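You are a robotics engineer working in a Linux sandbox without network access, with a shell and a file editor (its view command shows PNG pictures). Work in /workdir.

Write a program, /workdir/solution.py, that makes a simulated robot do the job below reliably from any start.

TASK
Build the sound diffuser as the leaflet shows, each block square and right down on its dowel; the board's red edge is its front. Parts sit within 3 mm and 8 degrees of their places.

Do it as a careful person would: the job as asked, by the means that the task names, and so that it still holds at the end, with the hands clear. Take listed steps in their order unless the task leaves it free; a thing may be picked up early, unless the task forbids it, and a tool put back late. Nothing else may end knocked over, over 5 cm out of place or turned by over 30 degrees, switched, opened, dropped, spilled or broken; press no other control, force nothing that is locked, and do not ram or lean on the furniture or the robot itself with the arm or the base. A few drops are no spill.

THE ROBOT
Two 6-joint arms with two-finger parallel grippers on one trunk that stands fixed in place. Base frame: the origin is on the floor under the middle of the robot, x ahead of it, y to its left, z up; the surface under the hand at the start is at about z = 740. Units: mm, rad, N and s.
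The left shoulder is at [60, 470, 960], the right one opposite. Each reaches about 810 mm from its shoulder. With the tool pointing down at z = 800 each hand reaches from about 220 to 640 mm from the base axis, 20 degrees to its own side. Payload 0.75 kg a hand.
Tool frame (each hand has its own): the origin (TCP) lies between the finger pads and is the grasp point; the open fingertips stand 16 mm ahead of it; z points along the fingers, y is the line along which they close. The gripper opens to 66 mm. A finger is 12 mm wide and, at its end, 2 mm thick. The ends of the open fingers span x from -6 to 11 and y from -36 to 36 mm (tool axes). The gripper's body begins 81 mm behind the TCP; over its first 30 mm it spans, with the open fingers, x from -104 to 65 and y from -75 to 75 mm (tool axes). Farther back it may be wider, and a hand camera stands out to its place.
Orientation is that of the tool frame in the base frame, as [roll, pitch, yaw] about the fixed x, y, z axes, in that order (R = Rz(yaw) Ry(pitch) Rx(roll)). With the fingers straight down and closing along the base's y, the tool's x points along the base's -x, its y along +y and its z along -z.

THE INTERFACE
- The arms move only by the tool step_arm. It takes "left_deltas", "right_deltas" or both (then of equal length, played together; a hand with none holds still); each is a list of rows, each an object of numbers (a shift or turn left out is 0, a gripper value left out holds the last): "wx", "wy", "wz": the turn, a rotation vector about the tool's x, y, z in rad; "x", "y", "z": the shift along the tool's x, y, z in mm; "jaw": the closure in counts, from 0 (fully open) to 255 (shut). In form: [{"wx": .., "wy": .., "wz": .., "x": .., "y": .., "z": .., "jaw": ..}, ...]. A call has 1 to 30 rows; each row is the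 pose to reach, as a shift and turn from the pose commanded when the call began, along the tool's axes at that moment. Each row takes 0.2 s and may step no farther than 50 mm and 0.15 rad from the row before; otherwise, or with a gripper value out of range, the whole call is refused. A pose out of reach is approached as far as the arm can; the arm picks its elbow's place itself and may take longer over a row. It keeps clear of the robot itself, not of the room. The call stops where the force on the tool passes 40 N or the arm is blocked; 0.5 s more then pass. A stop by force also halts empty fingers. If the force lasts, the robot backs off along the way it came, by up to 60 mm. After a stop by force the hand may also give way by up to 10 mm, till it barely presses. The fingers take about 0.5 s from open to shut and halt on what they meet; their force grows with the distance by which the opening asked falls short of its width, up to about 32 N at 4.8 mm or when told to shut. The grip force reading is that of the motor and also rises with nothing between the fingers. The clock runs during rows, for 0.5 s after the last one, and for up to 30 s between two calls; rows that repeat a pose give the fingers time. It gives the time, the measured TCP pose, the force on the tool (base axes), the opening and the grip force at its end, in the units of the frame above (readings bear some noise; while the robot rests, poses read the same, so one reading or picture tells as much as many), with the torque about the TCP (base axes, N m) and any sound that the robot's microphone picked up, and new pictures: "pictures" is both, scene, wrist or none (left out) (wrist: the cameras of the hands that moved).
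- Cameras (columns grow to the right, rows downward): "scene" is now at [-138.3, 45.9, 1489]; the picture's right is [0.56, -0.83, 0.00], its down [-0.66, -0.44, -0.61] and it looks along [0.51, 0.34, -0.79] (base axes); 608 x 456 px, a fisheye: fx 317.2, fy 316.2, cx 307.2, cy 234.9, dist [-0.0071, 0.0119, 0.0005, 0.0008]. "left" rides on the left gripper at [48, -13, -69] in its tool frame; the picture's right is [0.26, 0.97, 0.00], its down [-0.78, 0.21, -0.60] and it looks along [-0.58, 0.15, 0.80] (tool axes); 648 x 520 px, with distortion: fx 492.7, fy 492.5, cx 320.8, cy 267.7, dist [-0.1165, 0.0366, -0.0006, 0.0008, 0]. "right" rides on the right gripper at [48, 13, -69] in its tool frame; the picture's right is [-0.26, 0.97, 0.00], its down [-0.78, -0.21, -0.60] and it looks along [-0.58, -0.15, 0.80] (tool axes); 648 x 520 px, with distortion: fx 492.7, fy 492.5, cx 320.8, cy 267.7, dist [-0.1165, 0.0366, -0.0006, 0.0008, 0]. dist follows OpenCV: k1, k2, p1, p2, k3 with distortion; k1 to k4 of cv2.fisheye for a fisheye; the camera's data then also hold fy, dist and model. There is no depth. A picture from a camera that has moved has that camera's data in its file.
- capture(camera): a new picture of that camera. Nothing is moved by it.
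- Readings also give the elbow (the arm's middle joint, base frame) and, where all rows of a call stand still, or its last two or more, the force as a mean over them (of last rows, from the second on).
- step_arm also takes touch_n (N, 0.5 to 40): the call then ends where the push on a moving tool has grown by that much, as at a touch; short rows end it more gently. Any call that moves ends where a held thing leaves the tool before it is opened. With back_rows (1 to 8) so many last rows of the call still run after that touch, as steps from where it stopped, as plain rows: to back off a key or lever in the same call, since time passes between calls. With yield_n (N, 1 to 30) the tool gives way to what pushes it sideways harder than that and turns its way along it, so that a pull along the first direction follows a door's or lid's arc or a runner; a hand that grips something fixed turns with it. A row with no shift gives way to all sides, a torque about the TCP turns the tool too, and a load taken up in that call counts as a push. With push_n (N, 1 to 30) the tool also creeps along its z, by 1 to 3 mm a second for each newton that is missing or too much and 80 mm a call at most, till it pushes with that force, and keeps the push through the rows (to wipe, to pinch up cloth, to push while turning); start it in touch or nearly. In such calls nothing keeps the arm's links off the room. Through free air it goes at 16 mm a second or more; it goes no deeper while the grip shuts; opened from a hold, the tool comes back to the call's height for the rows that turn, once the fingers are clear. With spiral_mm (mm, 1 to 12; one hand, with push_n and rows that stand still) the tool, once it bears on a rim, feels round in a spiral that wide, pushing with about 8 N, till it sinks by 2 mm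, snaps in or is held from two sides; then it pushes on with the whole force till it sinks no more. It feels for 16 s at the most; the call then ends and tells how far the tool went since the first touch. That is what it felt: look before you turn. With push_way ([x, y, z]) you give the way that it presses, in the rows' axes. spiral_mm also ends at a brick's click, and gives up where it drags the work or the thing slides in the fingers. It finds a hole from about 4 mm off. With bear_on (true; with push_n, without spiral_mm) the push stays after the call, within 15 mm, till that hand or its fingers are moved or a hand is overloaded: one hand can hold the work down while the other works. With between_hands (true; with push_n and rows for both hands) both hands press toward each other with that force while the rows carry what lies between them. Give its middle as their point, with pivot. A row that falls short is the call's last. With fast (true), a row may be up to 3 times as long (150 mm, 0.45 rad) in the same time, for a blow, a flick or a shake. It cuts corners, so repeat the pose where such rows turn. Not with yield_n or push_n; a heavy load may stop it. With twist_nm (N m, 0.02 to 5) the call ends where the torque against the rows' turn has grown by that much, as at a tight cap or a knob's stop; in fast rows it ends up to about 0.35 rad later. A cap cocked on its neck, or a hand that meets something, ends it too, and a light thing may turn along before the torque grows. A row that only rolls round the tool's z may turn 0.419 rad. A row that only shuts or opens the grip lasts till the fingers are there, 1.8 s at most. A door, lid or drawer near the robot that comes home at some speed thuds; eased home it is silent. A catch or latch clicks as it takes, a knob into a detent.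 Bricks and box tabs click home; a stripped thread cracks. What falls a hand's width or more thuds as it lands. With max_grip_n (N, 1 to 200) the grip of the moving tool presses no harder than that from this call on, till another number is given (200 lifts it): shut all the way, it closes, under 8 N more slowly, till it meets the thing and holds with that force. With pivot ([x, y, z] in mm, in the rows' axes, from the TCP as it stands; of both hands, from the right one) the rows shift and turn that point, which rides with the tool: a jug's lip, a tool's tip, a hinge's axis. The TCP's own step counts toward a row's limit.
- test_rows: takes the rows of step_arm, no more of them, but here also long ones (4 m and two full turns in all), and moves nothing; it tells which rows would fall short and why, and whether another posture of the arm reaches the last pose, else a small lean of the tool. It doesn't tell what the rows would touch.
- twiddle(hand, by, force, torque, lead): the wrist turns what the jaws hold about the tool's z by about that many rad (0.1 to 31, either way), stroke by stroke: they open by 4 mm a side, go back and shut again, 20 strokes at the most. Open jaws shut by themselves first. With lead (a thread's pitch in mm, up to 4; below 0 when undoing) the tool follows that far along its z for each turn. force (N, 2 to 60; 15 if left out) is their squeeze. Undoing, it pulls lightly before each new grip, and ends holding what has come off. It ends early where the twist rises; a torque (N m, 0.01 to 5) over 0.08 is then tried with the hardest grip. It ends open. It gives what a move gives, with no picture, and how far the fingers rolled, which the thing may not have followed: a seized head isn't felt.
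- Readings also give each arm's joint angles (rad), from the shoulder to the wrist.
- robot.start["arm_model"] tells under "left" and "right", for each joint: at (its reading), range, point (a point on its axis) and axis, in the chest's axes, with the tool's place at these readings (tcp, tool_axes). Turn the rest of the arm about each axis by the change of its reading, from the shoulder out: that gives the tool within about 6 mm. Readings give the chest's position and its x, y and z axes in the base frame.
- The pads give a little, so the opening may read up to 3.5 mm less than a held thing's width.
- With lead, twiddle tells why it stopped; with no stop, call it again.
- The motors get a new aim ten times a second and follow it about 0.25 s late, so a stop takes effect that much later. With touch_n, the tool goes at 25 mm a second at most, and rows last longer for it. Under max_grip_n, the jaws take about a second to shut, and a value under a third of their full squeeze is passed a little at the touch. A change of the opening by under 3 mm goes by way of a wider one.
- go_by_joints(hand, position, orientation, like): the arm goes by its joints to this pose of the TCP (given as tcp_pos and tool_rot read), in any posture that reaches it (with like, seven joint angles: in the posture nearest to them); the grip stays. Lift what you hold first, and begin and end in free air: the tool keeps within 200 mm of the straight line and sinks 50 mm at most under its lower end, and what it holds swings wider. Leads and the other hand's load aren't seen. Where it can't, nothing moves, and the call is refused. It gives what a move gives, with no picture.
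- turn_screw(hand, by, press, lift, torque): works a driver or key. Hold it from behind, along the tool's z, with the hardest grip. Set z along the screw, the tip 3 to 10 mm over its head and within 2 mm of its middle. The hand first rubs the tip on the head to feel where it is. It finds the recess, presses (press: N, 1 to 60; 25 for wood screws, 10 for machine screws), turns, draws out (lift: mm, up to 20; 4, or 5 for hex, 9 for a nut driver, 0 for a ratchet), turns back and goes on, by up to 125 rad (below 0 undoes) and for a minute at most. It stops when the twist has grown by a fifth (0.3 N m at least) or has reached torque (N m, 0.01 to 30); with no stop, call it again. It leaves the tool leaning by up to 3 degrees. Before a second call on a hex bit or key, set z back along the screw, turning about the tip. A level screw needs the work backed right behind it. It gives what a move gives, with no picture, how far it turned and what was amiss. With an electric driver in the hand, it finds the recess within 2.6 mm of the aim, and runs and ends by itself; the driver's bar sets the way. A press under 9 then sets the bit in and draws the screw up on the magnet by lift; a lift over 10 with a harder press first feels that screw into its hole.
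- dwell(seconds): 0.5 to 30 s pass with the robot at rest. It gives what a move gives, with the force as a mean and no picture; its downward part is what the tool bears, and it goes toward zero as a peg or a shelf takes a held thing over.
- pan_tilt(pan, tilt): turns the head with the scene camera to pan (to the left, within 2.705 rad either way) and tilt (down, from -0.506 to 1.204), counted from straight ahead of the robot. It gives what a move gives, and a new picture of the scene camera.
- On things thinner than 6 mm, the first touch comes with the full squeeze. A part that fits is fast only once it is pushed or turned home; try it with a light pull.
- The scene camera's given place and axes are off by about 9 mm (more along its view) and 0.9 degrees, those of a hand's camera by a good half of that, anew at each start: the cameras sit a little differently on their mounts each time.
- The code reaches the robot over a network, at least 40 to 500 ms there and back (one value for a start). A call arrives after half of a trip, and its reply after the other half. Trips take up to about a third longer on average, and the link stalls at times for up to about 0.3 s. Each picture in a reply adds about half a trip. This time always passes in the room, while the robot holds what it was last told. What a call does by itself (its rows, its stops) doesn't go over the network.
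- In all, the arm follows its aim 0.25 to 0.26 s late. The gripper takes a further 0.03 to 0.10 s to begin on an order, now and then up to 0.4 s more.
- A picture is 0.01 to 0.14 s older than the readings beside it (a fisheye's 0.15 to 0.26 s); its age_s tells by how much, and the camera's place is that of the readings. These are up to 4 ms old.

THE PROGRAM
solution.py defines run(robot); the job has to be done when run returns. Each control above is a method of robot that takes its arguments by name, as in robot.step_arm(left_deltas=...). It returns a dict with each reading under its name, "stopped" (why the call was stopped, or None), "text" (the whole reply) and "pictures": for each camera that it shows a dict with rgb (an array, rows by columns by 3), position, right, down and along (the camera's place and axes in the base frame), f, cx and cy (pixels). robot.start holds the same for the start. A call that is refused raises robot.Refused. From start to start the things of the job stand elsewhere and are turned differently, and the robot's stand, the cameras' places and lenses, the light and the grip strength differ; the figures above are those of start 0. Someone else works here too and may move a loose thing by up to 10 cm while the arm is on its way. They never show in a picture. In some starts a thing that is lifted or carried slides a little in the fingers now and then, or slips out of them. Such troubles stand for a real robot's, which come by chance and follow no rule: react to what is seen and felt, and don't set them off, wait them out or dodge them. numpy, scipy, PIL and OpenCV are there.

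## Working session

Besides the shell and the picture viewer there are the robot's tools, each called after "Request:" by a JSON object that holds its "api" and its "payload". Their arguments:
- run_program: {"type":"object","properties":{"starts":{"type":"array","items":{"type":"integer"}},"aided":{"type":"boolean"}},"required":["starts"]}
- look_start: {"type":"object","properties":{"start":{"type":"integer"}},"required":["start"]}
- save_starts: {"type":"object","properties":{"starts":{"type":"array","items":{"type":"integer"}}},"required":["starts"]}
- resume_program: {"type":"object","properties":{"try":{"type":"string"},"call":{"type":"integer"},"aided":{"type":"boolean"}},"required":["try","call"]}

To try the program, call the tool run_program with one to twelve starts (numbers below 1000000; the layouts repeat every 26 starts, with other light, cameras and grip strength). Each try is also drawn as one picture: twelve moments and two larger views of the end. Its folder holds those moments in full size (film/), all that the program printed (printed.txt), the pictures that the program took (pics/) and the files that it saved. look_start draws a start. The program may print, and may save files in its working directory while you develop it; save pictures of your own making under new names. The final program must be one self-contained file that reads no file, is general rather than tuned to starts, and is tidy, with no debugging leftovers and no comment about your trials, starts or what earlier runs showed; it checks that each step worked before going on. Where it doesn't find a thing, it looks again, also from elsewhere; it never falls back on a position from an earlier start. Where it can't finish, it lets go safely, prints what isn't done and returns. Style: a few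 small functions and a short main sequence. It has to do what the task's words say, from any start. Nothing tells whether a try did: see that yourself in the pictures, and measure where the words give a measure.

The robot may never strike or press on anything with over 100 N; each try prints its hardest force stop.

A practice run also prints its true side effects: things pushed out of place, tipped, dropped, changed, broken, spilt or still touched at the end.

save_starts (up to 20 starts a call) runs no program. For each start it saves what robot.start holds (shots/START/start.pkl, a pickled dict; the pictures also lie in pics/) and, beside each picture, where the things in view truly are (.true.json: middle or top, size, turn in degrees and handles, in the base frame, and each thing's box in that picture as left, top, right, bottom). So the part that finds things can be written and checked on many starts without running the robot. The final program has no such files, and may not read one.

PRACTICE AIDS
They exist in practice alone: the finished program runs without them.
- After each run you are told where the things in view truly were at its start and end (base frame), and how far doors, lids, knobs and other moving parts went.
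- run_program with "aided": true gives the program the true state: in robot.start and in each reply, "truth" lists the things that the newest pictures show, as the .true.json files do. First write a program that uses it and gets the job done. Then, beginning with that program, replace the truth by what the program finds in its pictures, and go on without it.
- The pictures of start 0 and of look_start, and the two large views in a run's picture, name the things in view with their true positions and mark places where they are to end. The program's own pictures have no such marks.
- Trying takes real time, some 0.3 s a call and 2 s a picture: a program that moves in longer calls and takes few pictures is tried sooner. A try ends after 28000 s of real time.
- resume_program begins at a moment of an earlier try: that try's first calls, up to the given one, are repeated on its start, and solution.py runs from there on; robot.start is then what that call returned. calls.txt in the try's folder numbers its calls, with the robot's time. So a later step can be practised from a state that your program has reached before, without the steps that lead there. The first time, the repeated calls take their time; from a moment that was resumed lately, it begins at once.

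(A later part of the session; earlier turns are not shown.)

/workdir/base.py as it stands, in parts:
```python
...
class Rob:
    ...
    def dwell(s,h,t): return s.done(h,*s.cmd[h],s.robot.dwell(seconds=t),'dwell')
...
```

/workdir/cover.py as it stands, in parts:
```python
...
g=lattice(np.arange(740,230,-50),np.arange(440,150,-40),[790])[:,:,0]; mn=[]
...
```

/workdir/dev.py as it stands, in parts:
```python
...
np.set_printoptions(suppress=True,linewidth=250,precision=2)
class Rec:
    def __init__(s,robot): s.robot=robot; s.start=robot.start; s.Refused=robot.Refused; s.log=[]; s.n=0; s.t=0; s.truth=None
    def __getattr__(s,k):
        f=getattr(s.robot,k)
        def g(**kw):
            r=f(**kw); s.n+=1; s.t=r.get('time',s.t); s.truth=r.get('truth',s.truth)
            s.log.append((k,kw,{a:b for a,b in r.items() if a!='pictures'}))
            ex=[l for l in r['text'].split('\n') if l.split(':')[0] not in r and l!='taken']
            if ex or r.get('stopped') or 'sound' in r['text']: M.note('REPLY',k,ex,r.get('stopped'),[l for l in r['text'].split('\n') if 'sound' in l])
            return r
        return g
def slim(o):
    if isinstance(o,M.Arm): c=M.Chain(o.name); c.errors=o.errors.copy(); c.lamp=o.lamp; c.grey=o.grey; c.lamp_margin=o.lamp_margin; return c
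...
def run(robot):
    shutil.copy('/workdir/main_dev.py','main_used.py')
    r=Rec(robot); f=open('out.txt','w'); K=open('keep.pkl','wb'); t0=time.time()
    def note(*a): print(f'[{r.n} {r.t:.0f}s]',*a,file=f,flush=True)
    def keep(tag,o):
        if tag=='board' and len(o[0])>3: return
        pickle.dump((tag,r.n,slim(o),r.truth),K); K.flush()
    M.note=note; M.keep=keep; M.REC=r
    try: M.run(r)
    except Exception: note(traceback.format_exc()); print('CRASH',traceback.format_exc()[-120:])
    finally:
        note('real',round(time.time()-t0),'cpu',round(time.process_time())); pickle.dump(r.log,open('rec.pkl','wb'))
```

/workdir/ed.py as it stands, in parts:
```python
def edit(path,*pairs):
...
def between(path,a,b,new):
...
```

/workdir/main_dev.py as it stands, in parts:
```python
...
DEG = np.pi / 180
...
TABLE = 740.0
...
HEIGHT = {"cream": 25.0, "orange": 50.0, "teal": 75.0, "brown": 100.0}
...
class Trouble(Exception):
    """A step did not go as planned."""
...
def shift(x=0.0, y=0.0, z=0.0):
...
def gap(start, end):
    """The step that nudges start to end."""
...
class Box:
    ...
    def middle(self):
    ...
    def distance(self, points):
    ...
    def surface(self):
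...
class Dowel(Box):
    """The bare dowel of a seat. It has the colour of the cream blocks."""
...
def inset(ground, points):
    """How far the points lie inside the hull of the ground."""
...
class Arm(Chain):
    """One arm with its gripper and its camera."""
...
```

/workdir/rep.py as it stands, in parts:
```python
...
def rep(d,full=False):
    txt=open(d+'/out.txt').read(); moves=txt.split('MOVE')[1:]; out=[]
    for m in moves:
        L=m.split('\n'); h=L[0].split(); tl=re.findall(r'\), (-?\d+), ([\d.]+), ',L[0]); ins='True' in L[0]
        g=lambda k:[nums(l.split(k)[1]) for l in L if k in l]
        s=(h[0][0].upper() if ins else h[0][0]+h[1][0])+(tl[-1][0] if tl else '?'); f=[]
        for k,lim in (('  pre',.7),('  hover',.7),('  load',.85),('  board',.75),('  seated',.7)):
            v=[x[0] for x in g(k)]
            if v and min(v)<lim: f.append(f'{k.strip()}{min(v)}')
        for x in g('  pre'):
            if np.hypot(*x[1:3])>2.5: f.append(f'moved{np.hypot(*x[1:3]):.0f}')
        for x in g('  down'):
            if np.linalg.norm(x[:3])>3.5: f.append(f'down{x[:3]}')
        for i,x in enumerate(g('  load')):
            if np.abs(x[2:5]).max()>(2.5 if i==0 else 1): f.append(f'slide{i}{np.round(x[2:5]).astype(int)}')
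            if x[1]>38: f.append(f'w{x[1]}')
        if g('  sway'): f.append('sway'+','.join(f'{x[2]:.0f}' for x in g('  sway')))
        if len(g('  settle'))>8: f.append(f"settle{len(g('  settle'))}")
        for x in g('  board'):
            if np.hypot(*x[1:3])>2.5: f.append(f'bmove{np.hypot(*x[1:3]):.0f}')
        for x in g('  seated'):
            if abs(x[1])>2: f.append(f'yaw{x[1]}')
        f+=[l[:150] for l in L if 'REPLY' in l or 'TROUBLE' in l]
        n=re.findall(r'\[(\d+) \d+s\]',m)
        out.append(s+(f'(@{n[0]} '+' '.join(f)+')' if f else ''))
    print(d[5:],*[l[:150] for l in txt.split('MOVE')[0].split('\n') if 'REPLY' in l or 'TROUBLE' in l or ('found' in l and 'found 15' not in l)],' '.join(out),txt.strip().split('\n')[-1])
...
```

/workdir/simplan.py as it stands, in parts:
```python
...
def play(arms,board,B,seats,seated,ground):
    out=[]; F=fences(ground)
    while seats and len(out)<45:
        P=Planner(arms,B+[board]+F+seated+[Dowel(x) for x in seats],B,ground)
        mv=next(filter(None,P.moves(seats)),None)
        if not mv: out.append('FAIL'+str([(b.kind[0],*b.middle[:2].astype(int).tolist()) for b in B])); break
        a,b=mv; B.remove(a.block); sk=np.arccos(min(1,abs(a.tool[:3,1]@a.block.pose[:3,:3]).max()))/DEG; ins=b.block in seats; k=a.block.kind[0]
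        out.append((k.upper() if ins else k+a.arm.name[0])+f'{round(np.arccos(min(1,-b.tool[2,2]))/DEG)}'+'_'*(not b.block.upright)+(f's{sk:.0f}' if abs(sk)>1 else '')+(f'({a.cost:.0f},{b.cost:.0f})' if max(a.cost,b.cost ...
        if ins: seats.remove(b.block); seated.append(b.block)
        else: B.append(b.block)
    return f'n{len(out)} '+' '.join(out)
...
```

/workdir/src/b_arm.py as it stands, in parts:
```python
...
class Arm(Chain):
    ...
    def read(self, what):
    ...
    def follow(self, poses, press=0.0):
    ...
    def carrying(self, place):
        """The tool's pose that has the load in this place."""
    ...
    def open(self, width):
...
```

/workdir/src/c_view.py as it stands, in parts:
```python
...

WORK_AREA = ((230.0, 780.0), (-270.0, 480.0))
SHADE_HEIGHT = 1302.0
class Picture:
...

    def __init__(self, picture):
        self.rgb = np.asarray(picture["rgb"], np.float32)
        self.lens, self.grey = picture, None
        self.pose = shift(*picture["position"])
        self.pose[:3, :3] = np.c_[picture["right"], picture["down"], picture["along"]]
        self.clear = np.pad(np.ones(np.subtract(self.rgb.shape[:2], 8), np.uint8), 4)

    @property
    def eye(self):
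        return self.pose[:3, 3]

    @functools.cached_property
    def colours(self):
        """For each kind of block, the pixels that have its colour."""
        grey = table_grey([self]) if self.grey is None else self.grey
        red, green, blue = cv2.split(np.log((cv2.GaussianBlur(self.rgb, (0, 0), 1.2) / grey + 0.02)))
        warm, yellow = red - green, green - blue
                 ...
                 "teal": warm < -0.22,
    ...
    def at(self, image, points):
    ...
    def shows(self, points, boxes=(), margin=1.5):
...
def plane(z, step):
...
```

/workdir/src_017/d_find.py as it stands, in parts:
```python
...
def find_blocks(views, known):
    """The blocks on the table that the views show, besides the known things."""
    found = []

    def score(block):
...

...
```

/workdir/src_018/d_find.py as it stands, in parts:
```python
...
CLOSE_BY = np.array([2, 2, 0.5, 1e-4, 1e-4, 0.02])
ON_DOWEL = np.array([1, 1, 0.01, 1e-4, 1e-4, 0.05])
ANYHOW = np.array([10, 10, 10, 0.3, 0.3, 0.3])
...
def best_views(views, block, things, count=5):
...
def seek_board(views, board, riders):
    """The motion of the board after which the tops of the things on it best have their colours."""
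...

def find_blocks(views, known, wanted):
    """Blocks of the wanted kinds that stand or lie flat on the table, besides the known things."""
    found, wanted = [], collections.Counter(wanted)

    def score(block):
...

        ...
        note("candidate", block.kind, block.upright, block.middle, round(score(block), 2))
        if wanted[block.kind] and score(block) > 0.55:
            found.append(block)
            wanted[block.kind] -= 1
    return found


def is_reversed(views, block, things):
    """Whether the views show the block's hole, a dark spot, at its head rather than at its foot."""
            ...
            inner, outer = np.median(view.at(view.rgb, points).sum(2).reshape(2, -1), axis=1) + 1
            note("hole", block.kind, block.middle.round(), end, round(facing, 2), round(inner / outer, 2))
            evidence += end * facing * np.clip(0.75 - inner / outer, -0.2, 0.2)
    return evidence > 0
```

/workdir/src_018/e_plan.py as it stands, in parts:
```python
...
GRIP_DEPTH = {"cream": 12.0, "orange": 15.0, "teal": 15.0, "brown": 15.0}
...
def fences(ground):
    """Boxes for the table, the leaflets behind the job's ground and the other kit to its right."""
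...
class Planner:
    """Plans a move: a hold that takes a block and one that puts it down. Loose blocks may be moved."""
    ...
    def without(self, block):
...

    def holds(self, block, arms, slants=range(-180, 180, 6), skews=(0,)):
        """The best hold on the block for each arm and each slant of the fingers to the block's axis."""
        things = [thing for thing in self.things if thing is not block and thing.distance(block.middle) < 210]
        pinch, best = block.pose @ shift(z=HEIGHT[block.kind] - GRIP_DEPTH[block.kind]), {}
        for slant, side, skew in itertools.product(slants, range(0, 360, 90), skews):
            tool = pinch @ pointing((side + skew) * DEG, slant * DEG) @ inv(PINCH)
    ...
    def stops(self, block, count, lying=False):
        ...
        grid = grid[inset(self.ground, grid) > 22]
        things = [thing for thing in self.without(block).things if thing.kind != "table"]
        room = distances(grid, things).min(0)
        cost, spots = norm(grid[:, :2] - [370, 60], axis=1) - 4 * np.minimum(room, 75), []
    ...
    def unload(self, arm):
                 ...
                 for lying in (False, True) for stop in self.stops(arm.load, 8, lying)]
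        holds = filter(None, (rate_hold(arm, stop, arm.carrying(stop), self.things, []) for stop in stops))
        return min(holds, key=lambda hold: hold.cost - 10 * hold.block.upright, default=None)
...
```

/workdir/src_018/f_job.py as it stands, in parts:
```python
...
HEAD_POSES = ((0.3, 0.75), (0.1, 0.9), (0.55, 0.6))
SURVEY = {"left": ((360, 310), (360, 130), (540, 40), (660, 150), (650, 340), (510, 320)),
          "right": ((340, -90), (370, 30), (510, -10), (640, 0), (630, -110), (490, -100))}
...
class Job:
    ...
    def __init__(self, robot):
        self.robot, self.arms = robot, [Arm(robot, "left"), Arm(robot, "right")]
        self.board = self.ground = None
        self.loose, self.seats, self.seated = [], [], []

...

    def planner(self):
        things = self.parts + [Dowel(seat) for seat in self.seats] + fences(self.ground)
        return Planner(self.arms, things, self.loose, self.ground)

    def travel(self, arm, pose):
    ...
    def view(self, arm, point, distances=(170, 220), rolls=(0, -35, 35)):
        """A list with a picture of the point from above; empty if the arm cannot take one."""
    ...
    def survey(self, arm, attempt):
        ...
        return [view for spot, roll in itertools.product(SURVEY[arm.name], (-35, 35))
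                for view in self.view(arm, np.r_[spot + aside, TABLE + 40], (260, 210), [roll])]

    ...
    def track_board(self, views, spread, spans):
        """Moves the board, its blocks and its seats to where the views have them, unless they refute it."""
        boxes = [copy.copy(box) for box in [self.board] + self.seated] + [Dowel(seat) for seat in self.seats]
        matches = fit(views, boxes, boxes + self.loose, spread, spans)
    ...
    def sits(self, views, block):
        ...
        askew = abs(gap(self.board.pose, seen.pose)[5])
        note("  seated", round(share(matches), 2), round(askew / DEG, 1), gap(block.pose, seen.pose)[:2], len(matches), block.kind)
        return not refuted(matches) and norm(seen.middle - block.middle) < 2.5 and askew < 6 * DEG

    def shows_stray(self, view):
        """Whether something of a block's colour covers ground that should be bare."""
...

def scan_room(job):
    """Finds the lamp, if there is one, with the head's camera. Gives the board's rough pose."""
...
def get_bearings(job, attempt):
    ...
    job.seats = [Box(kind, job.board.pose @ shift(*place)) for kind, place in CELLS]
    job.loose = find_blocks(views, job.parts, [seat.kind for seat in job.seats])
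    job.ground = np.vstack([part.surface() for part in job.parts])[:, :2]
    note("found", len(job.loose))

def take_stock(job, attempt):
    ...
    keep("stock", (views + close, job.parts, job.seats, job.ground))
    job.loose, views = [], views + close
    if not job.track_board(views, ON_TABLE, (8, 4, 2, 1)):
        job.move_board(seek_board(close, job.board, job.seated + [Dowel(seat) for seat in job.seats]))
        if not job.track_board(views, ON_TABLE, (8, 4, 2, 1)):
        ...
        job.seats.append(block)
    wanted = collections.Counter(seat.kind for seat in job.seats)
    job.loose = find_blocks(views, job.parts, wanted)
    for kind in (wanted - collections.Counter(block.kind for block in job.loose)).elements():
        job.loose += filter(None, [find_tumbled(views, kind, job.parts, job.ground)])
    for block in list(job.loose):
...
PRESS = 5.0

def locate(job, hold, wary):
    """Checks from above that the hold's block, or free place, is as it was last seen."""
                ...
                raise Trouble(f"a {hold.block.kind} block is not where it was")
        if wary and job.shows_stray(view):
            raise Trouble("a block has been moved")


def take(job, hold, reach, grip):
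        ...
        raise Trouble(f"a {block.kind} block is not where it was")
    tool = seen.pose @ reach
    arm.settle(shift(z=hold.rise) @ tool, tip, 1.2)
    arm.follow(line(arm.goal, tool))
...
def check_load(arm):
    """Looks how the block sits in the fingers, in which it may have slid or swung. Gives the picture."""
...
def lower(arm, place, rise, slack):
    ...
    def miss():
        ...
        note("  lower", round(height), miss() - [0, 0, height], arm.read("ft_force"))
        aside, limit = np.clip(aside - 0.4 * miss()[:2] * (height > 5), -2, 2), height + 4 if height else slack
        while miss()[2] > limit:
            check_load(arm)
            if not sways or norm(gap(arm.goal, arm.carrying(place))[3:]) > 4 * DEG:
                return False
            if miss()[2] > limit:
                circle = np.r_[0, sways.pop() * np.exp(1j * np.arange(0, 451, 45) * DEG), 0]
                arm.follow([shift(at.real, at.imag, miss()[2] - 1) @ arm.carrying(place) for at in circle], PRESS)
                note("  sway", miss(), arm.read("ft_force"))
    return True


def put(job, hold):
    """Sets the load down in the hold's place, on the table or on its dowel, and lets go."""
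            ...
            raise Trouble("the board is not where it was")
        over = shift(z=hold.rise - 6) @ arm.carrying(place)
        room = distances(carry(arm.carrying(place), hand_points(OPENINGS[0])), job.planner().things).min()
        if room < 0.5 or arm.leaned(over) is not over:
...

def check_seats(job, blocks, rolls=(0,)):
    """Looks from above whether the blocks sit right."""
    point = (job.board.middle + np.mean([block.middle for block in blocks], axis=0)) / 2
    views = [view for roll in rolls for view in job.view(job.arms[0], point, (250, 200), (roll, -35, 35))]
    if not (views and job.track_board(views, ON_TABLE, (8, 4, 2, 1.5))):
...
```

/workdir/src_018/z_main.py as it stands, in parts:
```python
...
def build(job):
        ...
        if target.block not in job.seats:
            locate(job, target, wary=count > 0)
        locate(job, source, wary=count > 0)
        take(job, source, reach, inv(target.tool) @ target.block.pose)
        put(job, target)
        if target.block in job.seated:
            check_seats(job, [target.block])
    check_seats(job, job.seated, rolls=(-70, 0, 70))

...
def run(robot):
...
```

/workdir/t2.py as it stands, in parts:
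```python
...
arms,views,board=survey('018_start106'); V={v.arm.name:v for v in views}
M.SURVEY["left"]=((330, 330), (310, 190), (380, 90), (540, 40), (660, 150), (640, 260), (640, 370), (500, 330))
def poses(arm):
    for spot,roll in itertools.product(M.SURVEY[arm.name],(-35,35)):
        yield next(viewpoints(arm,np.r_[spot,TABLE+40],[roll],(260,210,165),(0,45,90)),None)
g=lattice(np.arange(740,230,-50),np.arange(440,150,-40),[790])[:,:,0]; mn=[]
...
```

```bash
cd /workdir && sed -i -e 's/(260,210,165)/(260,210,165,340)/' t2.py && python3 t2.py | cut -c1-120 | grep -E "x|\[[012],|^ ?\[" 
```

```text
2 ['............x...', 185, '............', 86] [4, 4, 5] [310.  285.  752.5]
3 ['............x...', 183, '............', 91] [4, 4, 4] [358.  242.  752.5]
5 ['................', 437, '............', 124] [2, 4, 4] [396.  397.  752.5]
15 ['..x.....x...xx..', 125, '............', 156] [2, 2, 2] [287.  258.  752.5]
19 ['............xx..', 192, '............', 102] [5, 5, 5] [342.  276.  752.5]
22 ['............x...', 169, '............', 86] [3, 3, 3] [293.  201.  752.5]
[[740   1   2   2   2   1   5   5   7   4   5   4   5   5   6   6  10]
 [690   1   1   2   4   4   5   8   8   4   5   6   7   7   7  12  11]
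 [640   2   1   5   8   8   8  12  12   5   5   8  10   8  11  14  13]
 [590   3   3   5   9   9  10  12  11   6   6   7  10  10  12  14  13]
 [540   3   3   6   7   9   9  11  11   6   6   8   8  10  12  12  12]
 [490   3   3   4   7   8   6   6   9   5   4   5   9   8   7   7  10]
 [440   3   3   5   6   5   6   6  10   4   4   6   6   8   7   7  11]
 [390   3   2   4   6   5   6   8   9   4   4   6   7   7   8   9  10]
 [340   2   2   2   3   5   5   3   5   3   3   3   4   6   5   5   6]
 [290   1   2   2   3   5   5   4   6   2   3   3   4   5   7   6   6]
 [240   0   1   2   1   3   2   2   3   1   2   3   1   4   5   5   4]]
```

```bash
cd /workdir && cat > t1.py <<'EOF'
from ed import *
edit('src/c_view.py',
('WORK_AREA = ((230.0, 780.0), (-270.0, 480.0))','WORK_AREA = ((200.0, 790.0), (-270.0, 500.0))'),
('''        self.rgb = np.asarray(picture["rgb"], np.float32)
''',''),
('''    @property
    def eye(self):''','''    @property
    def rgb(self):
        return np.asarray(self.lens["rgb"], np.float32)

    @property
    def eye(self):'''))
edit('src/d_find.py',('ON_DOWEL = np.array([1, 1, 0.01,','ON_DOWEL = np.array([0.7, 0.7, 4,'))
edit('src/e_plan.py',
('''    def holds(self, block,''','''    def around(self, block):
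        """What a hand on this block could touch."""
        things = self.things + fences(np.vstack([self.ground, block.surface()[:, :2]]))
        return [thing for thing in things if thing is not block and thing.distance(block.middle) < 210]

    def holds(self, block,'''),
('''        things = [thing for thing in self.things if thing is not block and thing.distance(block.middle) < 210]
        pinch, best = block.pose @ shift(z=HEIGHT[block.kind] - GRIP_DEPTH[block.kind]), {}
''','''        things, best = self.around(block), {}
        pinch = block.pose @ shift(z=HEIGHT[block.kind] - GRIP_DEPTH[block.kind])
'''),
('''        things = [thing for thing in self.without(block).things if thing.kind != "table"]
''','''        things = self.without(block).things + fences(self.ground)[1:]
'''),
('arm.carrying(stop), self.things, [])','arm.carrying(stop), self.around(stop), [])'))
edit('simplan.py',('B+[board]+F+seated','B+[board]+seated'))
edit('src/f_job.py',
('''((360, 310), (360, 130), (540, 40), (660, 150), (650, 340), (510, 320))''','''((330, 330), (310, 190), (380, 90), (540, 40), (660, 150), (640, 260), (640, 370), (500, 330))'''),
('(260, 210), [roll])]','(260, 210, 165, 340), [roll])]'),
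('''        self.board = self.ground = None
''','''        self.board, self.ground, self.wary = None, None, False
'''),
('''        things = self.parts + [Dowel(seat) for seat in self.seats] + fences(self.ground)
        return Planner(self.arms, things, self.loose, self.ground)
''','''        return Planner(self.arms, self.parts + self.dowels, self.loose, self.ground)
'''),
('''    def planner(self):''','''    @property
    def dowels(self):
        return [Dowel(seat) for seat in self.seats]

    def planner(self):'''),
('self.seated] + [Dowel(seat) for seat in self.seats]','self.seated] + self.dowels'),
('job.seated + [Dowel(seat) for seat in job.seats]','job.seated + job.dowels'),
('gap(block.pose, seen.pose)[:2]','gap(block.pose, seen.pose)[:3]'),
('norm(seen.middle - block.middle) < 2.5 and','norm((seen.middle - block.middle) / [2.5, 2.5, 7]) < 1 and'),
)
between('src/f_job.py','    def shows_stray','def scan_room','''    def check_ground(self, view):
        """Checks that nothing of a block's colour covers ground that should be bare."""
        grid = plane(TABLE, 3)
        bare = view.shows(grid, self.parts, 4) & (inset(self.ground, grid) > 0) & (norm(grid - view.eye, axis=2) < 420)
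        covered = sum(view.at(mask, grid) for mask in view.colours.values()) > 0
        if self.wary and ndimage.binary_erosion(bare & covered, np.ones((6, 6))).any():
            raise Trouble("a block has been moved")


''')
edit('src/f_job.py',
('''    job.ground = np.vstack([part.surface() for part in job.parts])[:, :2]
''','''    job.ground, job.wary = np.vstack([part.surface() for part in job.parts])[:, :2], True
'''),
('''    job.loose, views = [], views + close
''','''    job.loose, job.wary, views = [], False, views + close
'''),
('seek_board(close, job.board,','seek_board(best_views(views, job.board, [], 4), job.board,'),
('''    wanted = collections.Counter(seat.kind for seat in job.seats)
    job.loose = find_blocks(views, job.parts, wanted)
    for kind in (wanted - collections.Counter(block.kind for block in job.loose)).elements():
''','''    wanted = kinds(job.seats) - kinds(arm.load for arm in job.arms if arm.load)
    job.loose = find_blocks(views, job.parts, wanted)
    for kind in (wanted - kinds(job.loose)).elements():
'''),
('find_blocks(views, job.parts, [seat.kind for seat in job.seats])','find_blocks(views, job.parts, kinds(job.seats))'),
('def locate(job, hold, wary):','def locate(job, hold):'),
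('''        if wary and job.shows_stray(view):
            raise Trouble("a block has been moved")
''','''            if hold.block.upright and is_reversed([view], hold.block, job.parts):
                raise Trouble(f"a {hold.block.kind} block stands on its head")
        job.check_ground(view)
'''),
('''    tool = seen.pose @ reach
''','''    job.check_ground(view)
    tool = seen.pose @ reach
'''),
('''        over = shift(z=hold.rise - 6) @ arm.carrying(place)
''','''        job.check_ground(view)
        over = shift(z=hold.rise - 6) @ arm.carrying(place)
'''),
('job.planner().things).min()','job.planner().around(place)).min()'),
('''        aside, limit = np.clip(aside - 0.4 * miss()[:2] * (height > 5), -2, 2), height + 4 if height else slack
        while miss()[2] > limit:
            check_load(arm)
            if not sways or norm(gap(arm.goal, arm.carrying(place))[3:]) > 4 * DEG:
                return False
            if miss()[2] > limit:
                circle = np.r_[0, sways.pop() * np.exp(1j * np.arange(0, 451, 45) * DEG), 0]
                arm.follow([shift(at.real, at.imag, miss()[2] - 1) @ arm.carrying(place) for at in circle], PRESS)
                note("  sway", miss(), arm.read("ft_force"))
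''','''        aside, limit = np.clip(aside - 0.4 * miss()[:2] * (height > 5), -2, 2), height + 4 if height else slack
        while miss()[2] > limit or not height:
            check_load(arm)
            if miss()[2] <= limit:
                break
            if not sways or norm(gap(arm.goal, arm.carrying(place))[3:]) > 4 * DEG:
                return False
            circle = np.r_[0, sways.pop() * np.exp(1j * np.arange(0, 451, 45) * DEG), 0]
            arm.follow([shift(at.real, at.imag, miss()[2] - 1) @ arm.carrying(place) for at in circle], PRESS)
            note("  sway", miss(), arm.read("ft_force"))
'''),
('def check_seats(job, blocks, rolls=(0,)):','def check_seats(job, blocks, rolls=((0, -35, 35),)):'),
('(250, 200), (roll, -35, 35))]','(250, 200), roll)]'),
)
edit('src/z_main.py',(', wary=count > 0',''),('rolls=(-70, 0, 70)','rolls=((-70, -35), (70, 35))'),
('''        put(job, target)
''','''        put(job, target)
        job.wary = True
'''))
edit('src/d_find.py',('''def find_blocks(''','''def kinds(blocks):
    return collections.Counter(block.kind for block in blocks)


def find_blocks('''),
('''    found, wanted = [], collections.Counter(wanted)
''','''    found = []
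'''),
('''        if wanted[block.kind] and score(block) > 0.55:
            found.append(block)
            wanted[block.kind] -= 1
''','''        if block.kind in wanted - kinds(found) and score(block) > 0.55:
            found.append(block)
'''),
('''            note("hole", block.kind, block.middle.round(), end, round(facing, 2), round(inner / outer, 2))
''','''            note("hole", block.kind, block.middle.round(), end, round(facing, 2), round(inner / outer, 2)) if inner / outer < 0.88 else 0
'''))
edit('dev.py',
('''        def g(**kw):
            r=f(**kw)''','''        def g(**kw):
            if k=='step_arm' and s.drop is not None:
                (key,rows),=kw.items()
                if s.drop>=len(rows): s.drop-=len(rows)
                else:
                    f(**{key:rows[:s.drop+1]}); f(**{key:[dict(jaw=90)]*3+[dict(jaw=255)]*3}); s.drop=None; s.n+=3
                    r=dict(s.robot.dwell(seconds=1)); r['stopped']='practice drop'; M.note('DROP',r[key[:-6]+'tcp_pos']); return r
            r=f(**kw)'''),
('s.truth=None','s.truth=None; s.drop=None'),
('''    try: M.run(r)''','''    if DROPS:
        rng=np.random.default_rng(); put=M.put; take=M.take; op=M.Arm.open
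        def open2(arm,w):
            r.drop=None; op(arm,w)
            if w==0 and rng.random()<DROPS: r.drop=int(rng.integers(1,32))
        M.Arm.open=open2
    try: M.run(r)'''),
('class Rec:','DROPS=float(open("/workdir/drops.txt").read())\nclass Rec:'))
EOF
python3 t1.py; echo 0.3 > drops.txt; ./mk.sh; OMP_NUM_THREADS=1 python3 simplan.py 31 32; sed -i "s/if 'REPLY' in l or 'TROUBLE' in l\]/if 'REPLY' in l or 'DROP' in l or 'STOCK' in l or ('TROUBLE' in l and 'practice' not in l)]/" rep.py
```

```text
31 33s n18 C0 C0 C6 tl12 C30 O6 O12 or18 O12 T0 T0 T0 T30 B0 B18 B30 br24 B0
32 35s n18 C12 C0 C0 C6 O6 O30 or6 O0 T12 T6 T6 T24 B18 B12 br30 B6 br48 B6
```

```bash
cd /workdir && pkill -f "seq 1 200"; (for i in $(seq 1 150); do sleep 30; free -m | sed -n 2p; ps aux --sort=-rss | awk 'NR>1&&NR<14{printf "%s:%s ",$3,int($6/1000)} END{print ""}'; done > mem2.txt 2>&1 &) ; echo
```

```text
(no output)
```

Request:
{"api": "run_program", "payload": {"starts": [119,120,123,126,128,129,115], "aided": true}}

```text
start 119: the program ran to its end; ended at 6472 s after 2538 calls; force stops 0; side effects: df block8 is still touched; picture: runs/019_start119/film.png
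truly, at the start (base frame, mm): dowelled board middle [454.0, 124.0, 755.0], turned -84.0 degrees; short cream block middle [287.0, 258.0, 752.0], turned 151.0 degrees; short cream block middle [304.0, 80.0, 752.0], turned -123.0 degrees; short cream block middle [303.0, 4.0, 752.0], turned -121.0 degrees; short cream block middle [433.0, 342.0, 752.0], turned -79.0 degrees; teal block middle [291.0, 153.0, 777.0], turned -20.0 degrees; teal block middle [392.0, -13.0, 777.0], turned -87.0 degrees; orange block middle [417.0, -78.0, 765.0], turned -83.0 degrees; teal block middle [550.0, 374.0, 777.0], turned -91.0 degrees; teal block middle [422.0, 275.0, 777.0], turned -116.0 degrees; tall brown block middle [489.0, -32.0, 790.0], turned -88.0 degrees; orange block middle [484.0, -127.0, 765.0], turned -93.0 degrees; orange block middle [621.0, 361.0, 765.0], turned 42.0 degrees; tall brown block middle [560.0, 292.0, 790.0], turned -8.0 degrees; tall brown block middle [607.0, -23.0, 790.0], turned -94.0 degrees; tall brown block middle [595.0, -99.0, 790.0], turned -94.0 degrees
truly, at the end (base frame, mm): dowelled board middle [446.0, 127.0, 755.0], turned -83.0 degrees; short cream block middle [429.0, 104.0, 770.0], turned 97.0 degrees; short cream block middle [459.0, 188.0, 770.0], turned -173.0 degrees; short cream block middle [513.0, 75.0, 770.0], turned -83.0 degrees; short cream block middle [384.0, 139.0, 770.0], turned 97.0 degrees; teal block middle [291.0, 153.0, 777.0], turned -20.0 degrees; teal block middle [352.0, 141.0, 970.0], turned -87.0 degrees; orange block middle [503.0, 154.0, 783.0], turned -83.0 degrees; teal block middle [393.0, 284.0, 777.0], turned -95.0 degrees; teal block middle [297.0, 260.0, 777.0], turned -67.0 degrees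; tall brown block middle [489.0, -32.0, 790.0], turned -88.0 degrees; orange block middle [474.0, 70.0, 783.0], turned -83.0 degrees; orange block middle [389.0, 99.0, 783.0], turned 97.0 degrees; tall brown block middle [560.0, 292.0, 790.0], turned -8.0 degrees; tall brown block middle [607.0, -23.0, 790.0], turned -94.0 degrees; tall brown block middle [595.0, -99.0, 790.0], turned -94.0 degrees
Taking stock again: a cream block is not where it was.
Taking stock again: a place is out of reach.
Taking stock again: the right arm stopped: practice drop.
Taking stock again: the right arm stopped: practice drop.
Taking stock again: a place is out of reach.
Taking stock again: the left arm stopped: practice drop.
Taking stock again: a place is out of reach.
Taking stock again: the right arm stopped: practice drop.
Taking stock again: the left arm stopped: practice drop.
Taking stock again: a place is out of reach.
Taking stock again: a block has been moved.
Taking stock again: a block has been moved.
Taking stock again: a teal block does not go down.
Taking stock again: the right arm stopped: practice drop.
Taking stock again: the left arm stopped: no reach.
Taking stock again: it found no way there; nothing moved.
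Taking stock again: it found no way there; nothing moved.
Taking stock again: it found no way there; nothing moved.
Taking stock again: it found no way there; nothing moved.
CRASH   delta = np.subtract(stop, start, dtype=type(dt))
TypeError: unsupported operand type(s) for -: 'float' and 'NoneType'

start 120: the program ran to its end; ended at 678 s after 276 calls; force stops 0; side effects: df block10 is still touched; picture: runs/019_start120/film.png
truly, at the start (base frame, mm): dowelled board middle [478.0, 144.0, 755.0], turned -91.0 degrees; short cream block middle [314.0, 169.0, 752.0], turned -10.0 degrees; short cream block middle [345.0, 87.0, 752.0], turned -88.0 degrees; short cream block middle [316.0, -20.0, 752.0], turned -109.0 degrees; short cream block middle [339.0, 304.0, 752.0], turned -89.0 degrees; teal block middle [429.0, 276.0, 777.0], turned -69.0 degrees; teal block middle [392.0, -5.0, 777.0], turned -79.0 degrees; orange block middle [399.0, -77.0, 765.0], turned -67.0 degrees; teal block middle [489.0, 342.0, 777.0], turned -96.0 degrees; teal block middle [499.0, 275.0, 777.0], turned -82.0 degrees; tall brown block middle [472.0, -29.0, 790.0], turned -99.0 degrees; orange block middle [498.0, -124.0, 765.0], turned -84.0 degrees; orange block middle [604.0, 346.0, 765.0], turned -70.0 degrees; tall brown block middle [571.0, 276.0, 790.0], turned 115.0 degrees; tall brown block middle [594.0, -42.0, 790.0], turned -85.0 degrees; tall brown block middle [594.0, -132.0, 790.0], turned -141.0 degrees
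truly, at the end (base frame, mm): dowelled board middle [478.0, 144.0, 755.0], turned -91.0 degrees; short cream block middle [314.0, 169.0, 752.0], turned -10.0 degrees; short cream block middle [345.0, 87.0, 752.0], turned -88.0 degrees; short cream block middle [346.0, 121.0, 984.0], turned -171.0 degrees; short cream block middle [339.0, 304.0, 752.0], turned -89.0 degrees; teal block middle [429.0, 276.0, 777.0], turned -69.0 degrees; teal block middle [392.0, -5.0, 777.0], turned -79.0 degrees; orange block middle [399.0, -77.0, 765.0], turned -67.0 degrees; teal block middle [489.0, 342.0, 777.0], turned -96.0 degrees; teal block middle [499.0, 275.0, 777.0], turned -82.0 degrees; tall brown block middle [472.0, -29.0, 790.0], turned -99.0 degrees; orange block middle [498.0, -124.0, 765.0], turned -84.0 degrees; orange block middle [604.0, 346.0, 765.0], turned -70.0 degrees; tall brown block middle [571.0, 276.0, 790.0], turned 115.0 degrees; tall brown block middle [594.0, -42.0, 790.0], turned -85.0 degrees; tall brown block middle [594.0, -132.0, 790.0], turned -141.0 degrees
Taking stock again: the right arm stopped: practice drop.
Taking stock again: the left arm stopped: no reach.
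Taking stock again: it found no way there; nothing moved.
Taking stock again: it found no way there; nothing moved.
Taking stock again: it found no way there; nothing moved.
Taking stock again: it found no way there; nothing moved.
Taking stock again: it found no way there; nothing moved.
CRASH   delta = np.subtract(stop, start, dtype=type(dt))
TypeError: unsupported operand type(s) for -: 'float' and 'NoneType'

start 123: the program ran to its end; ended at 3469 s after 1286 calls; force stops 0; side effects: df block1 is still touched; picture: runs/019_start123/film.png
truly, at the start (base frame, mm): dowelled board middle [500.0, 132.0, 755.0], turned -89.0 degrees; short cream block middle [342.0, 276.0, 752.0], turned -44.0 degrees; short cream block middle [337.0, 0.0, 752.0], turned -103.0 degrees; short cream block middle [411.0, -79.0, 752.0], turned -109.0 degrees; short cream block middle [409.0, 316.0, 752.0], turned -68.0 degrees; teal block middle [369.0, 149.0, 777.0], turned -11.0 degrees; teal block middle [446.0, -9.0, 777.0], turned -99.0 degrees; orange block middle [478.0, -76.0, 765.0], turned -81.0 degrees; teal block middle [479.0, 279.0, 777.0], turned -75.0 degrees; teal block middle [636.0, 271.0, 777.0], turned -71.0 degrees; tall brown block middle [545.0, -15.0, 790.0], turned -108.0 degrees; orange block middle [568.0, -78.0, 765.0], turned -94.0 degrees; orange block middle [562.0, 281.0, 765.0], turned -88.0 degrees; tall brown block middle [649.0, 204.0, 790.0], turned -121.0 degrees; tall brown block middle [645.0, 14.0, 790.0], turned -101.0 degrees; tall brown block middle [634.0, -81.0, 790.0], turned -59.0 degrees
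truly, at the end (base frame, mm): dowelled board middle [500.0, 130.0, 755.0], turned -89.0 degrees; short cream block middle [481.0, 110.0, 770.0], turned 0.0 degrees; short cream block middle [561.0, 71.0, 770.0], turned 1.0 degrees; short cream block middle [440.0, 150.0, 770.0], turned -179.0 degrees; short cream block middle [520.0, 191.0, 770.0], turned 0.0 degrees; teal block middle [369.0, 149.0, 777.0], turned -11.0 degrees; teal block middle [446.0, -9.0, 777.0], turned -99.0 degrees; orange block middle [521.0, 71.0, 783.0], turned 91.0 degrees; teal block middle [479.0, 279.0, 777.0], turned -75.0 degrees; teal block middle [636.0, 271.0, 777.0], turned -71.0 degrees; tall brown block middle [545.0, -15.0, 790.0], turned -108.0 degrees; orange block middle [568.0, -78.0, 765.0], turned -94.0 degrees; orange block middle [363.0, 139.0, 985.0], turned -41.0 degrees; tall brown block middle [649.0, 204.0, 790.0], turned -121.0 degrees; tall brown block middle [645.0, 14.0, 790.0], turned -101.0 degrees; tall brown block middle [634.0, -81.0, 790.0], turned -59.0 degrees
Taking stock again: the left arm stopped: practice drop.
Taking stock again: the left arm stopped: practice drop.
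Taking stock again: the left arm stopped: no reach.
Taking stock again: the left arm stopped: no reach.
Taking stock again: the right arm stopped: practice drop.
Taking stock again: a orange block has shifted too far in the fingers.
Taking stock again: the left arm stopped: no reach.
Taking stock again: it found no way there; nothing moved.
Taking stock again: it found no way there; nothing moved.
CRASH   delta = np.subtract(stop, start, dtype=type(dt))
TypeError: unsupported operand type(s) for -: 'float' and 'NoneType'

start 126: the program ran to its end; ended at 1166 s after 461 calls; force stops 0; side effects: df block4 is still touched; picture: runs/019_start126/film.png
truly, at the start (base frame, mm): dowelled board middle [521.0, 133.0, 755.0], turned -90.0 degrees; short cream block middle [293.0, 201.0, 752.0], turned -39.0 degrees; short cream block middle [366.0, 121.0, 752.0], turned -113.0 degrees; short cream block middle [324.0, -127.0, 752.0], turned -94.0 degrees; short cream block middle [390.0, 340.0, 752.0], turned -119.0 degrees; teal block middle [427.0, 275.0, 777.0], turned -84.0 degrees; teal block middle [371.0, 47.0, 777.0], turned -103.0 degrees; orange block middle [393.0, -34.0, 765.0], turned -77.0 degrees; teal block middle [537.0, 364.0, 777.0], turned -64.0 degrees; teal block middle [380.0, 196.0, 777.0], turned -106.0 degrees; tall brown block middle [499.0, -4.0, 790.0], turned -87.0 degrees; orange block middle [501.0, -128.0, 765.0], turned -78.0 degrees; orange block middle [614.0, 350.0, 765.0], turned 6.0 degrees; tall brown block middle [569.0, 273.0, 790.0], turned -65.0 degrees; tall brown block middle [628.0, -7.0, 790.0], turned -70.0 degrees; tall brown block middle [564.0, -77.0, 790.0], turned -99.0 degrees
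truly, at the end (base frame, mm): dowelled board middle [521.0, 131.0, 755.0], turned -90.0 degrees; short cream block middle [501.0, 111.0, 770.0], turned 0.0 degrees; short cream block middle [541.0, 191.0, 770.0], turned 0.0 degrees; short cream block middle [581.0, 71.0, 770.0], turned -89.0 degrees; short cream block middle [344.0, 126.0, 987.0], turned -164.0 degrees; teal block middle [317.0, -15.0, 777.0], turned -127.0 degrees; teal block middle [371.0, 47.0, 777.0], turned -103.0 degrees; orange block middle [393.0, -34.0, 765.0], turned -77.0 degrees; teal block middle [537.0, 364.0, 777.0], turned -64.0 degrees; teal block middle [380.0, 196.0, 777.0], turned -106.0 degrees; tall brown block middle [499.0, -4.0, 790.0], turned -87.0 degrees; orange block middle [501.0, -128.0, 765.0], turned -78.0 degrees; orange block middle [614.0, 350.0, 765.0], turned 6.0 degrees; tall brown block middle [569.0, 273.0, 790.0], turned -65.0 degrees; tall brown block middle [628.0, -7.0, 790.0], turned -70.0 degrees; tall brown block middle [564.0, -77.0, 790.0], turned -99.0 degrees
Taking stock again: the right arm stopped: practice drop.
Taking stock again: the left arm stopped: no reach.
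Taking stock again: it found no way there; nothing moved.
Taking stock again: it found no way there; nothing moved.
Taking stock again: it found no way there; nothing moved.
Taking stock again: it found no way there; nothing moved.
Taking stock again: it found no way there; nothing moved.
CRASH   delta = np.subtract(stop, start, dtype=type(dt))
TypeError: unsupported operand type(s) for -: 'float' and 'NoneType'

start 128: the program ran to its end; ended at 5300 s after 2101 calls; force stops 0; side effects: df block8 on the floor; picture: runs/019_start128/film.png
truly, at the start (base frame, mm): dowelled board middle [562.0, 138.0, 755.0], turned -92.0 degrees; short cream block middle [342.0, 226.0, 752.0], turned 64.0 degrees; short cream block middle [409.0, 81.0, 752.0], turned -93.0 degrees; short cream block middle [344.0, -32.0, 752.0], turned -96.0 degrees; short cream block middle [370.0, 333.0, 752.0], turned -133.0 degrees; teal block middle [425.0, 189.0, 777.0], turned -94.0 degrees; teal block middle [347.0, 71.0, 777.0], turned -74.0 degrees; orange block middle [486.0, 2.0, 765.0], turned -2.0 degrees; teal block middle [559.0, 343.0, 777.0], turned -90.0 degrees; teal block middle [450.0, 282.0, 777.0], turned -76.0 degrees; tall brown block middle [563.0, 0.0, 790.0], turned -96.0 degrees; orange block middle [460.0, -124.0, 765.0], turned -92.0 degrees; orange block middle [620.0, 336.0, 765.0], turned -84.0 degrees; tall brown block middle [625.0, 281.0, 790.0], turned -90.0 degrees; tall brown block middle [621.0, -6.0, 790.0], turned -84.0 degrees; tall brown block middle [612.0, -119.0, 790.0], turned -91.0 degrees
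truly, at the end (base frame, mm): dowelled board middle [562.0, 136.0, 755.0], turned -91.0 degrees; short cream block middle [541.0, 116.0, 770.0], turned 89.0 degrees; short cream block middle [583.0, 195.0, 770.0], turned -92.0 degrees; short cream block middle [620.0, 74.0, 770.0], turned -91.0 degrees; short cream block middle [502.0, 157.0, 770.0], turned -92.0 degrees; teal block middle [540.0, 76.0, 795.0], turned -92.0 degrees; orange block middle [580.0, 75.0, 783.0], turned 89.0 degrees; teal block middle [621.0, 114.0, 795.0], turned 179.0 degrees; teal block middle [582.0, 155.0, 795.0], turned -91.0 degrees; tall brown block middle [471.0, -64.0, 790.0], turned -143.0 degrees; orange block middle [622.0, 154.0, 783.0], turned 88.0 degrees; orange block middle [501.0, 117.0, 783.0], turned -2.0 degrees; tall brown block middle [625.0, 281.0, 790.0], turned -90.0 degrees; tall brown block middle [621.0, -6.0, 790.0], turned -84.0 degrees; tall brown block middle [612.0, -119.0, 790.0], turned -91.0 degrees; valve shield middle [360.0, -253.0, 773.0], turned 90.0 degrees
Taking stock again: a block has been moved.
Taking stock again: the right arm stopped: practice drop.
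Taking stock again: the right arm stopped: practice drop.
Taking stock again: the right arm stopped: practice drop.
Taking stock again: the left arm stopped: stopped in row 13 (left hand): the held thing left the tool; the commanded pose is now the measured one.
Taking stock again: no block for the next dowel can be reached.
Taking stock again: no block for the next dowel can be reached.
Taking stock again: no block for the next dowel can be reached.
Taking stock again: no block for the next dowel can be reached.
Taking stock again: no block for the next dowel can be reached.
Taking stock again: no block for the next dowel can be reached.
Taking stock again: no block for the next dowel can be reached.
Not done. Blocks still to be set: brown, brown, teal, brown, brown

start 129: the program ran to its end; ended at 753 s after 321 calls; force stops 0; side effects: df block10 is still touched; picture: runs/019_start129/film.png
truly, at the start (base frame, mm): dowelled board middle [476.0, 137.0, 755.0], turned 86.0 degrees; short cream block middle [392.0, 289.0, 752.0], turned -119.0 degrees; short cream block middle [407.0, -11.0, 752.0], turned -113.0 degrees; short cream block middle [337.0, -59.0, 752.0], turned -78.0 degrees; short cream block middle [481.0, 344.0, 752.0], turned -93.0 degrees; teal block middle [476.0, 277.0, 777.0], turned -40.0 degrees; teal block middle [481.0, -2.0, 777.0], turned -108.0 degrees; orange block middle [448.0, -116.0, 765.0], turned -164.0 degrees; teal block middle [562.0, 342.0, 777.0], turned -85.0 degrees; teal block middle [611.0, 185.0, 777.0], turned -100.0 degrees; tall brown block middle [552.0, -19.0, 790.0], turned -106.0 degrees; orange block middle [559.0, -110.0, 765.0], turned -81.0 degrees; orange block middle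 [619.0, 379.0, 765.0], turned -86.0 degrees; tall brown block middle [612.0, 277.0, 790.0], turned -86.0 degrees; tall brown block middle [614.0, -16.0, 790.0], turned -81.0 degrees; tall brown block middle [614.0, -176.0, 790.0], turned -84.0 degrees
truly, at the end (base frame, mm): dowelled board middle [476.0, 137.0, 755.0], turned 86.0 degrees; short cream block middle [392.0, 289.0, 752.0], turned -119.0 degrees; short cream block middle [535.0, 113.0, 770.0], turned -93.0 degrees; short cream block middle [353.0, 118.0, 987.0], turned -85.0 degrees; short cream block middle [481.0, 344.0, 752.0], turned -93.0 degrees; teal block middle [476.0, 277.0, 777.0], turned -40.0 degrees; teal block middle [481.0, -2.0, 777.0], turned -108.0 degrees; orange block middle [448.0, -116.0, 765.0], turned -164.0 degrees; teal block middle [562.0, 342.0, 777.0], turned -85.0 degrees; teal block middle [611.0, 185.0, 777.0], turned -100.0 degrees; tall brown block middle [552.0, -19.0, 790.0], turned -106.0 degrees; orange block middle [559.0, -110.0, 765.0], turned -81.0 degrees; tall brown block middle [612.0, 277.0, 790.0], turned -86.0 degrees; tall brown block middle [614.0, -16.0, 790.0], turned -81.0 degrees; tall brown block middle [614.0, -176.0, 790.0], turned -84.0 degrees; valve shield middle [360.0, -253.0, 773.0], turned 90.0 degrees
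Taking stock again: the right arm stopped: practice drop.
Taking stock again: the left arm stopped: no reach.
Taking stock again: it found no way there; nothing moved.
Taking stock again: it found no way there; nothing moved.
Taking stock again: it found no way there; nothing moved.
Taking stock again: it found no way there; nothing moved.
Taking stock again: it found no way there; nothing moved.
CRASH   delta = np.subtract(stop, start, dtype=type(dt))
TypeError: unsupported operand type(s) for -: 'float' and 'NoneType'

start 115: the program ran to its end; ended at 5447 s after 2195 calls; force stops 1, the hardest at 40 N; side effects: floor lamp was pushed out of place; df block0 is still touched; picture: runs/019_start115/film.png
truly, at the start (base frame, mm): dowelled board middle [557.0, 131.0, 755.0], turned -93.0 degrees; short cream block middle [371.0, 271.0, 752.0], turned -129.0 degrees; short cream block middle [369.0, -4.0, 752.0], turned -34.0 degrees; short cream block middle [337.0, -131.0, 752.0], turned -111.0 degrees; short cream block middle [438.0, 334.0, 752.0], turned -79.0 degrees; teal block middle [412.0, 168.0, 777.0], turned -101.0 degrees; teal block middle [349.0, 93.0, 777.0], turned 39.0 degrees; orange block middle [455.0, -55.0, 765.0], turned -98.0 degrees; teal block middle [466.0, 266.0, 777.0], turned -68.0 degrees; teal block middle [580.0, 297.0, 777.0], turned -82.0 degrees; tall brown block middle [536.0, -25.0, 790.0], turned -97.0 degrees; orange block middle [486.0, -121.0, 765.0], turned -178.0 degrees; orange block middle [712.0, 375.0, 765.0], turned -42.0 degrees; tall brown block middle [647.0, 278.0, 790.0], turned -90.0 degrees; tall brown block middle [624.0, -16.0, 790.0], turned -101.0 degrees; tall brown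 block middle [629.0, -131.0, 790.0], turned -94.0 degrees
truly, at the end (base frame, mm): dowelled board middle [550.0, 135.0, 755.0], turned -92.0 degrees; short cream block middle [530.0, 116.0, 770.0], turned -92.0 degrees; short cream block middle [573.0, 194.0, 770.0], turned -93.0 degrees; short cream block middle [608.0, 72.0, 770.0], turned -7.0 degrees; short cream block middle [491.0, 157.0, 770.0], turned -3.0 degrees; teal block middle [528.0, 76.0, 795.0], turned -92.0 degrees; teal block middle [610.0, 112.0, 795.0], turned -3.0 degrees; orange block middle [568.0, 74.0, 783.0], turned -93.0 degrees; teal block middle [533.0, 196.0, 795.0], turned -93.0 degrees; teal block middle [571.0, 154.0, 795.0], turned -93.0 degrees; tall brown block middle [499.0, 364.0, 956.0], turned -134.0 degrees; orange block middle [611.0, 152.0, 783.0], turned -93.0 degrees; orange block middle [490.0, 117.0, 783.0], turned -3.0 degrees; tall brown block middle [647.0, 278.0, 790.0], turned -90.0 degrees; tall brown block middle [624.0, -16.0, 790.0], turned -101.0 degrees; tall brown block middle [629.0, -131.0, 790.0], turned -94.0 degrees
Taking stock again: a cream block slipped out.
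Taking stock again: the left arm stopped: stopped in row 1 (left hand): the held thing left the tool; the commanded pose is now the measured one.
Taking stock again: the left arm stopped: stopped in row 9 (left hand): the held thing left the tool; the commanded pose is now the measured one.
Taking stock again: the left arm stopped: stopped in row 10 (left hand): the force on the tool passed its limit at 40 N (the readings are from after the stop); the commanded pose is now the measured one.
Taking stock again: the left arm stopped: stopped (left hand): the arm was blocked (forearm on something outside); the commanded pose is now the measured one.
Taking stock again: the left arm stopped: practice drop.
Taking stock again: the left arm stopped: stopped in row 7 (left hand): the held thing left the tool; the commanded pose is now the measured one.
Taking stock again: the right arm stopped: practice drop.
Taking stock again: a block has been moved.
Taking stock again: a block has been moved.
Taking stock again: the right arm stopped: practice drop.
Taking stock again: the left arm stopped: no reach.
Taking stock again: it found no way there; nothing moved.
Taking stock again: it found no way there; nothing moved.
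Taking stock again: it found no way there; nothing moved.
Taking stock again: it found no way there; nothing moved.
Taking stock again: it found no way there; nothing moved.
CRASH   delta = np.subtract(stop, start, dtype=type(dt))
TypeError: unsupported operand type(s) for -: 'float' and 'NoneType'
```

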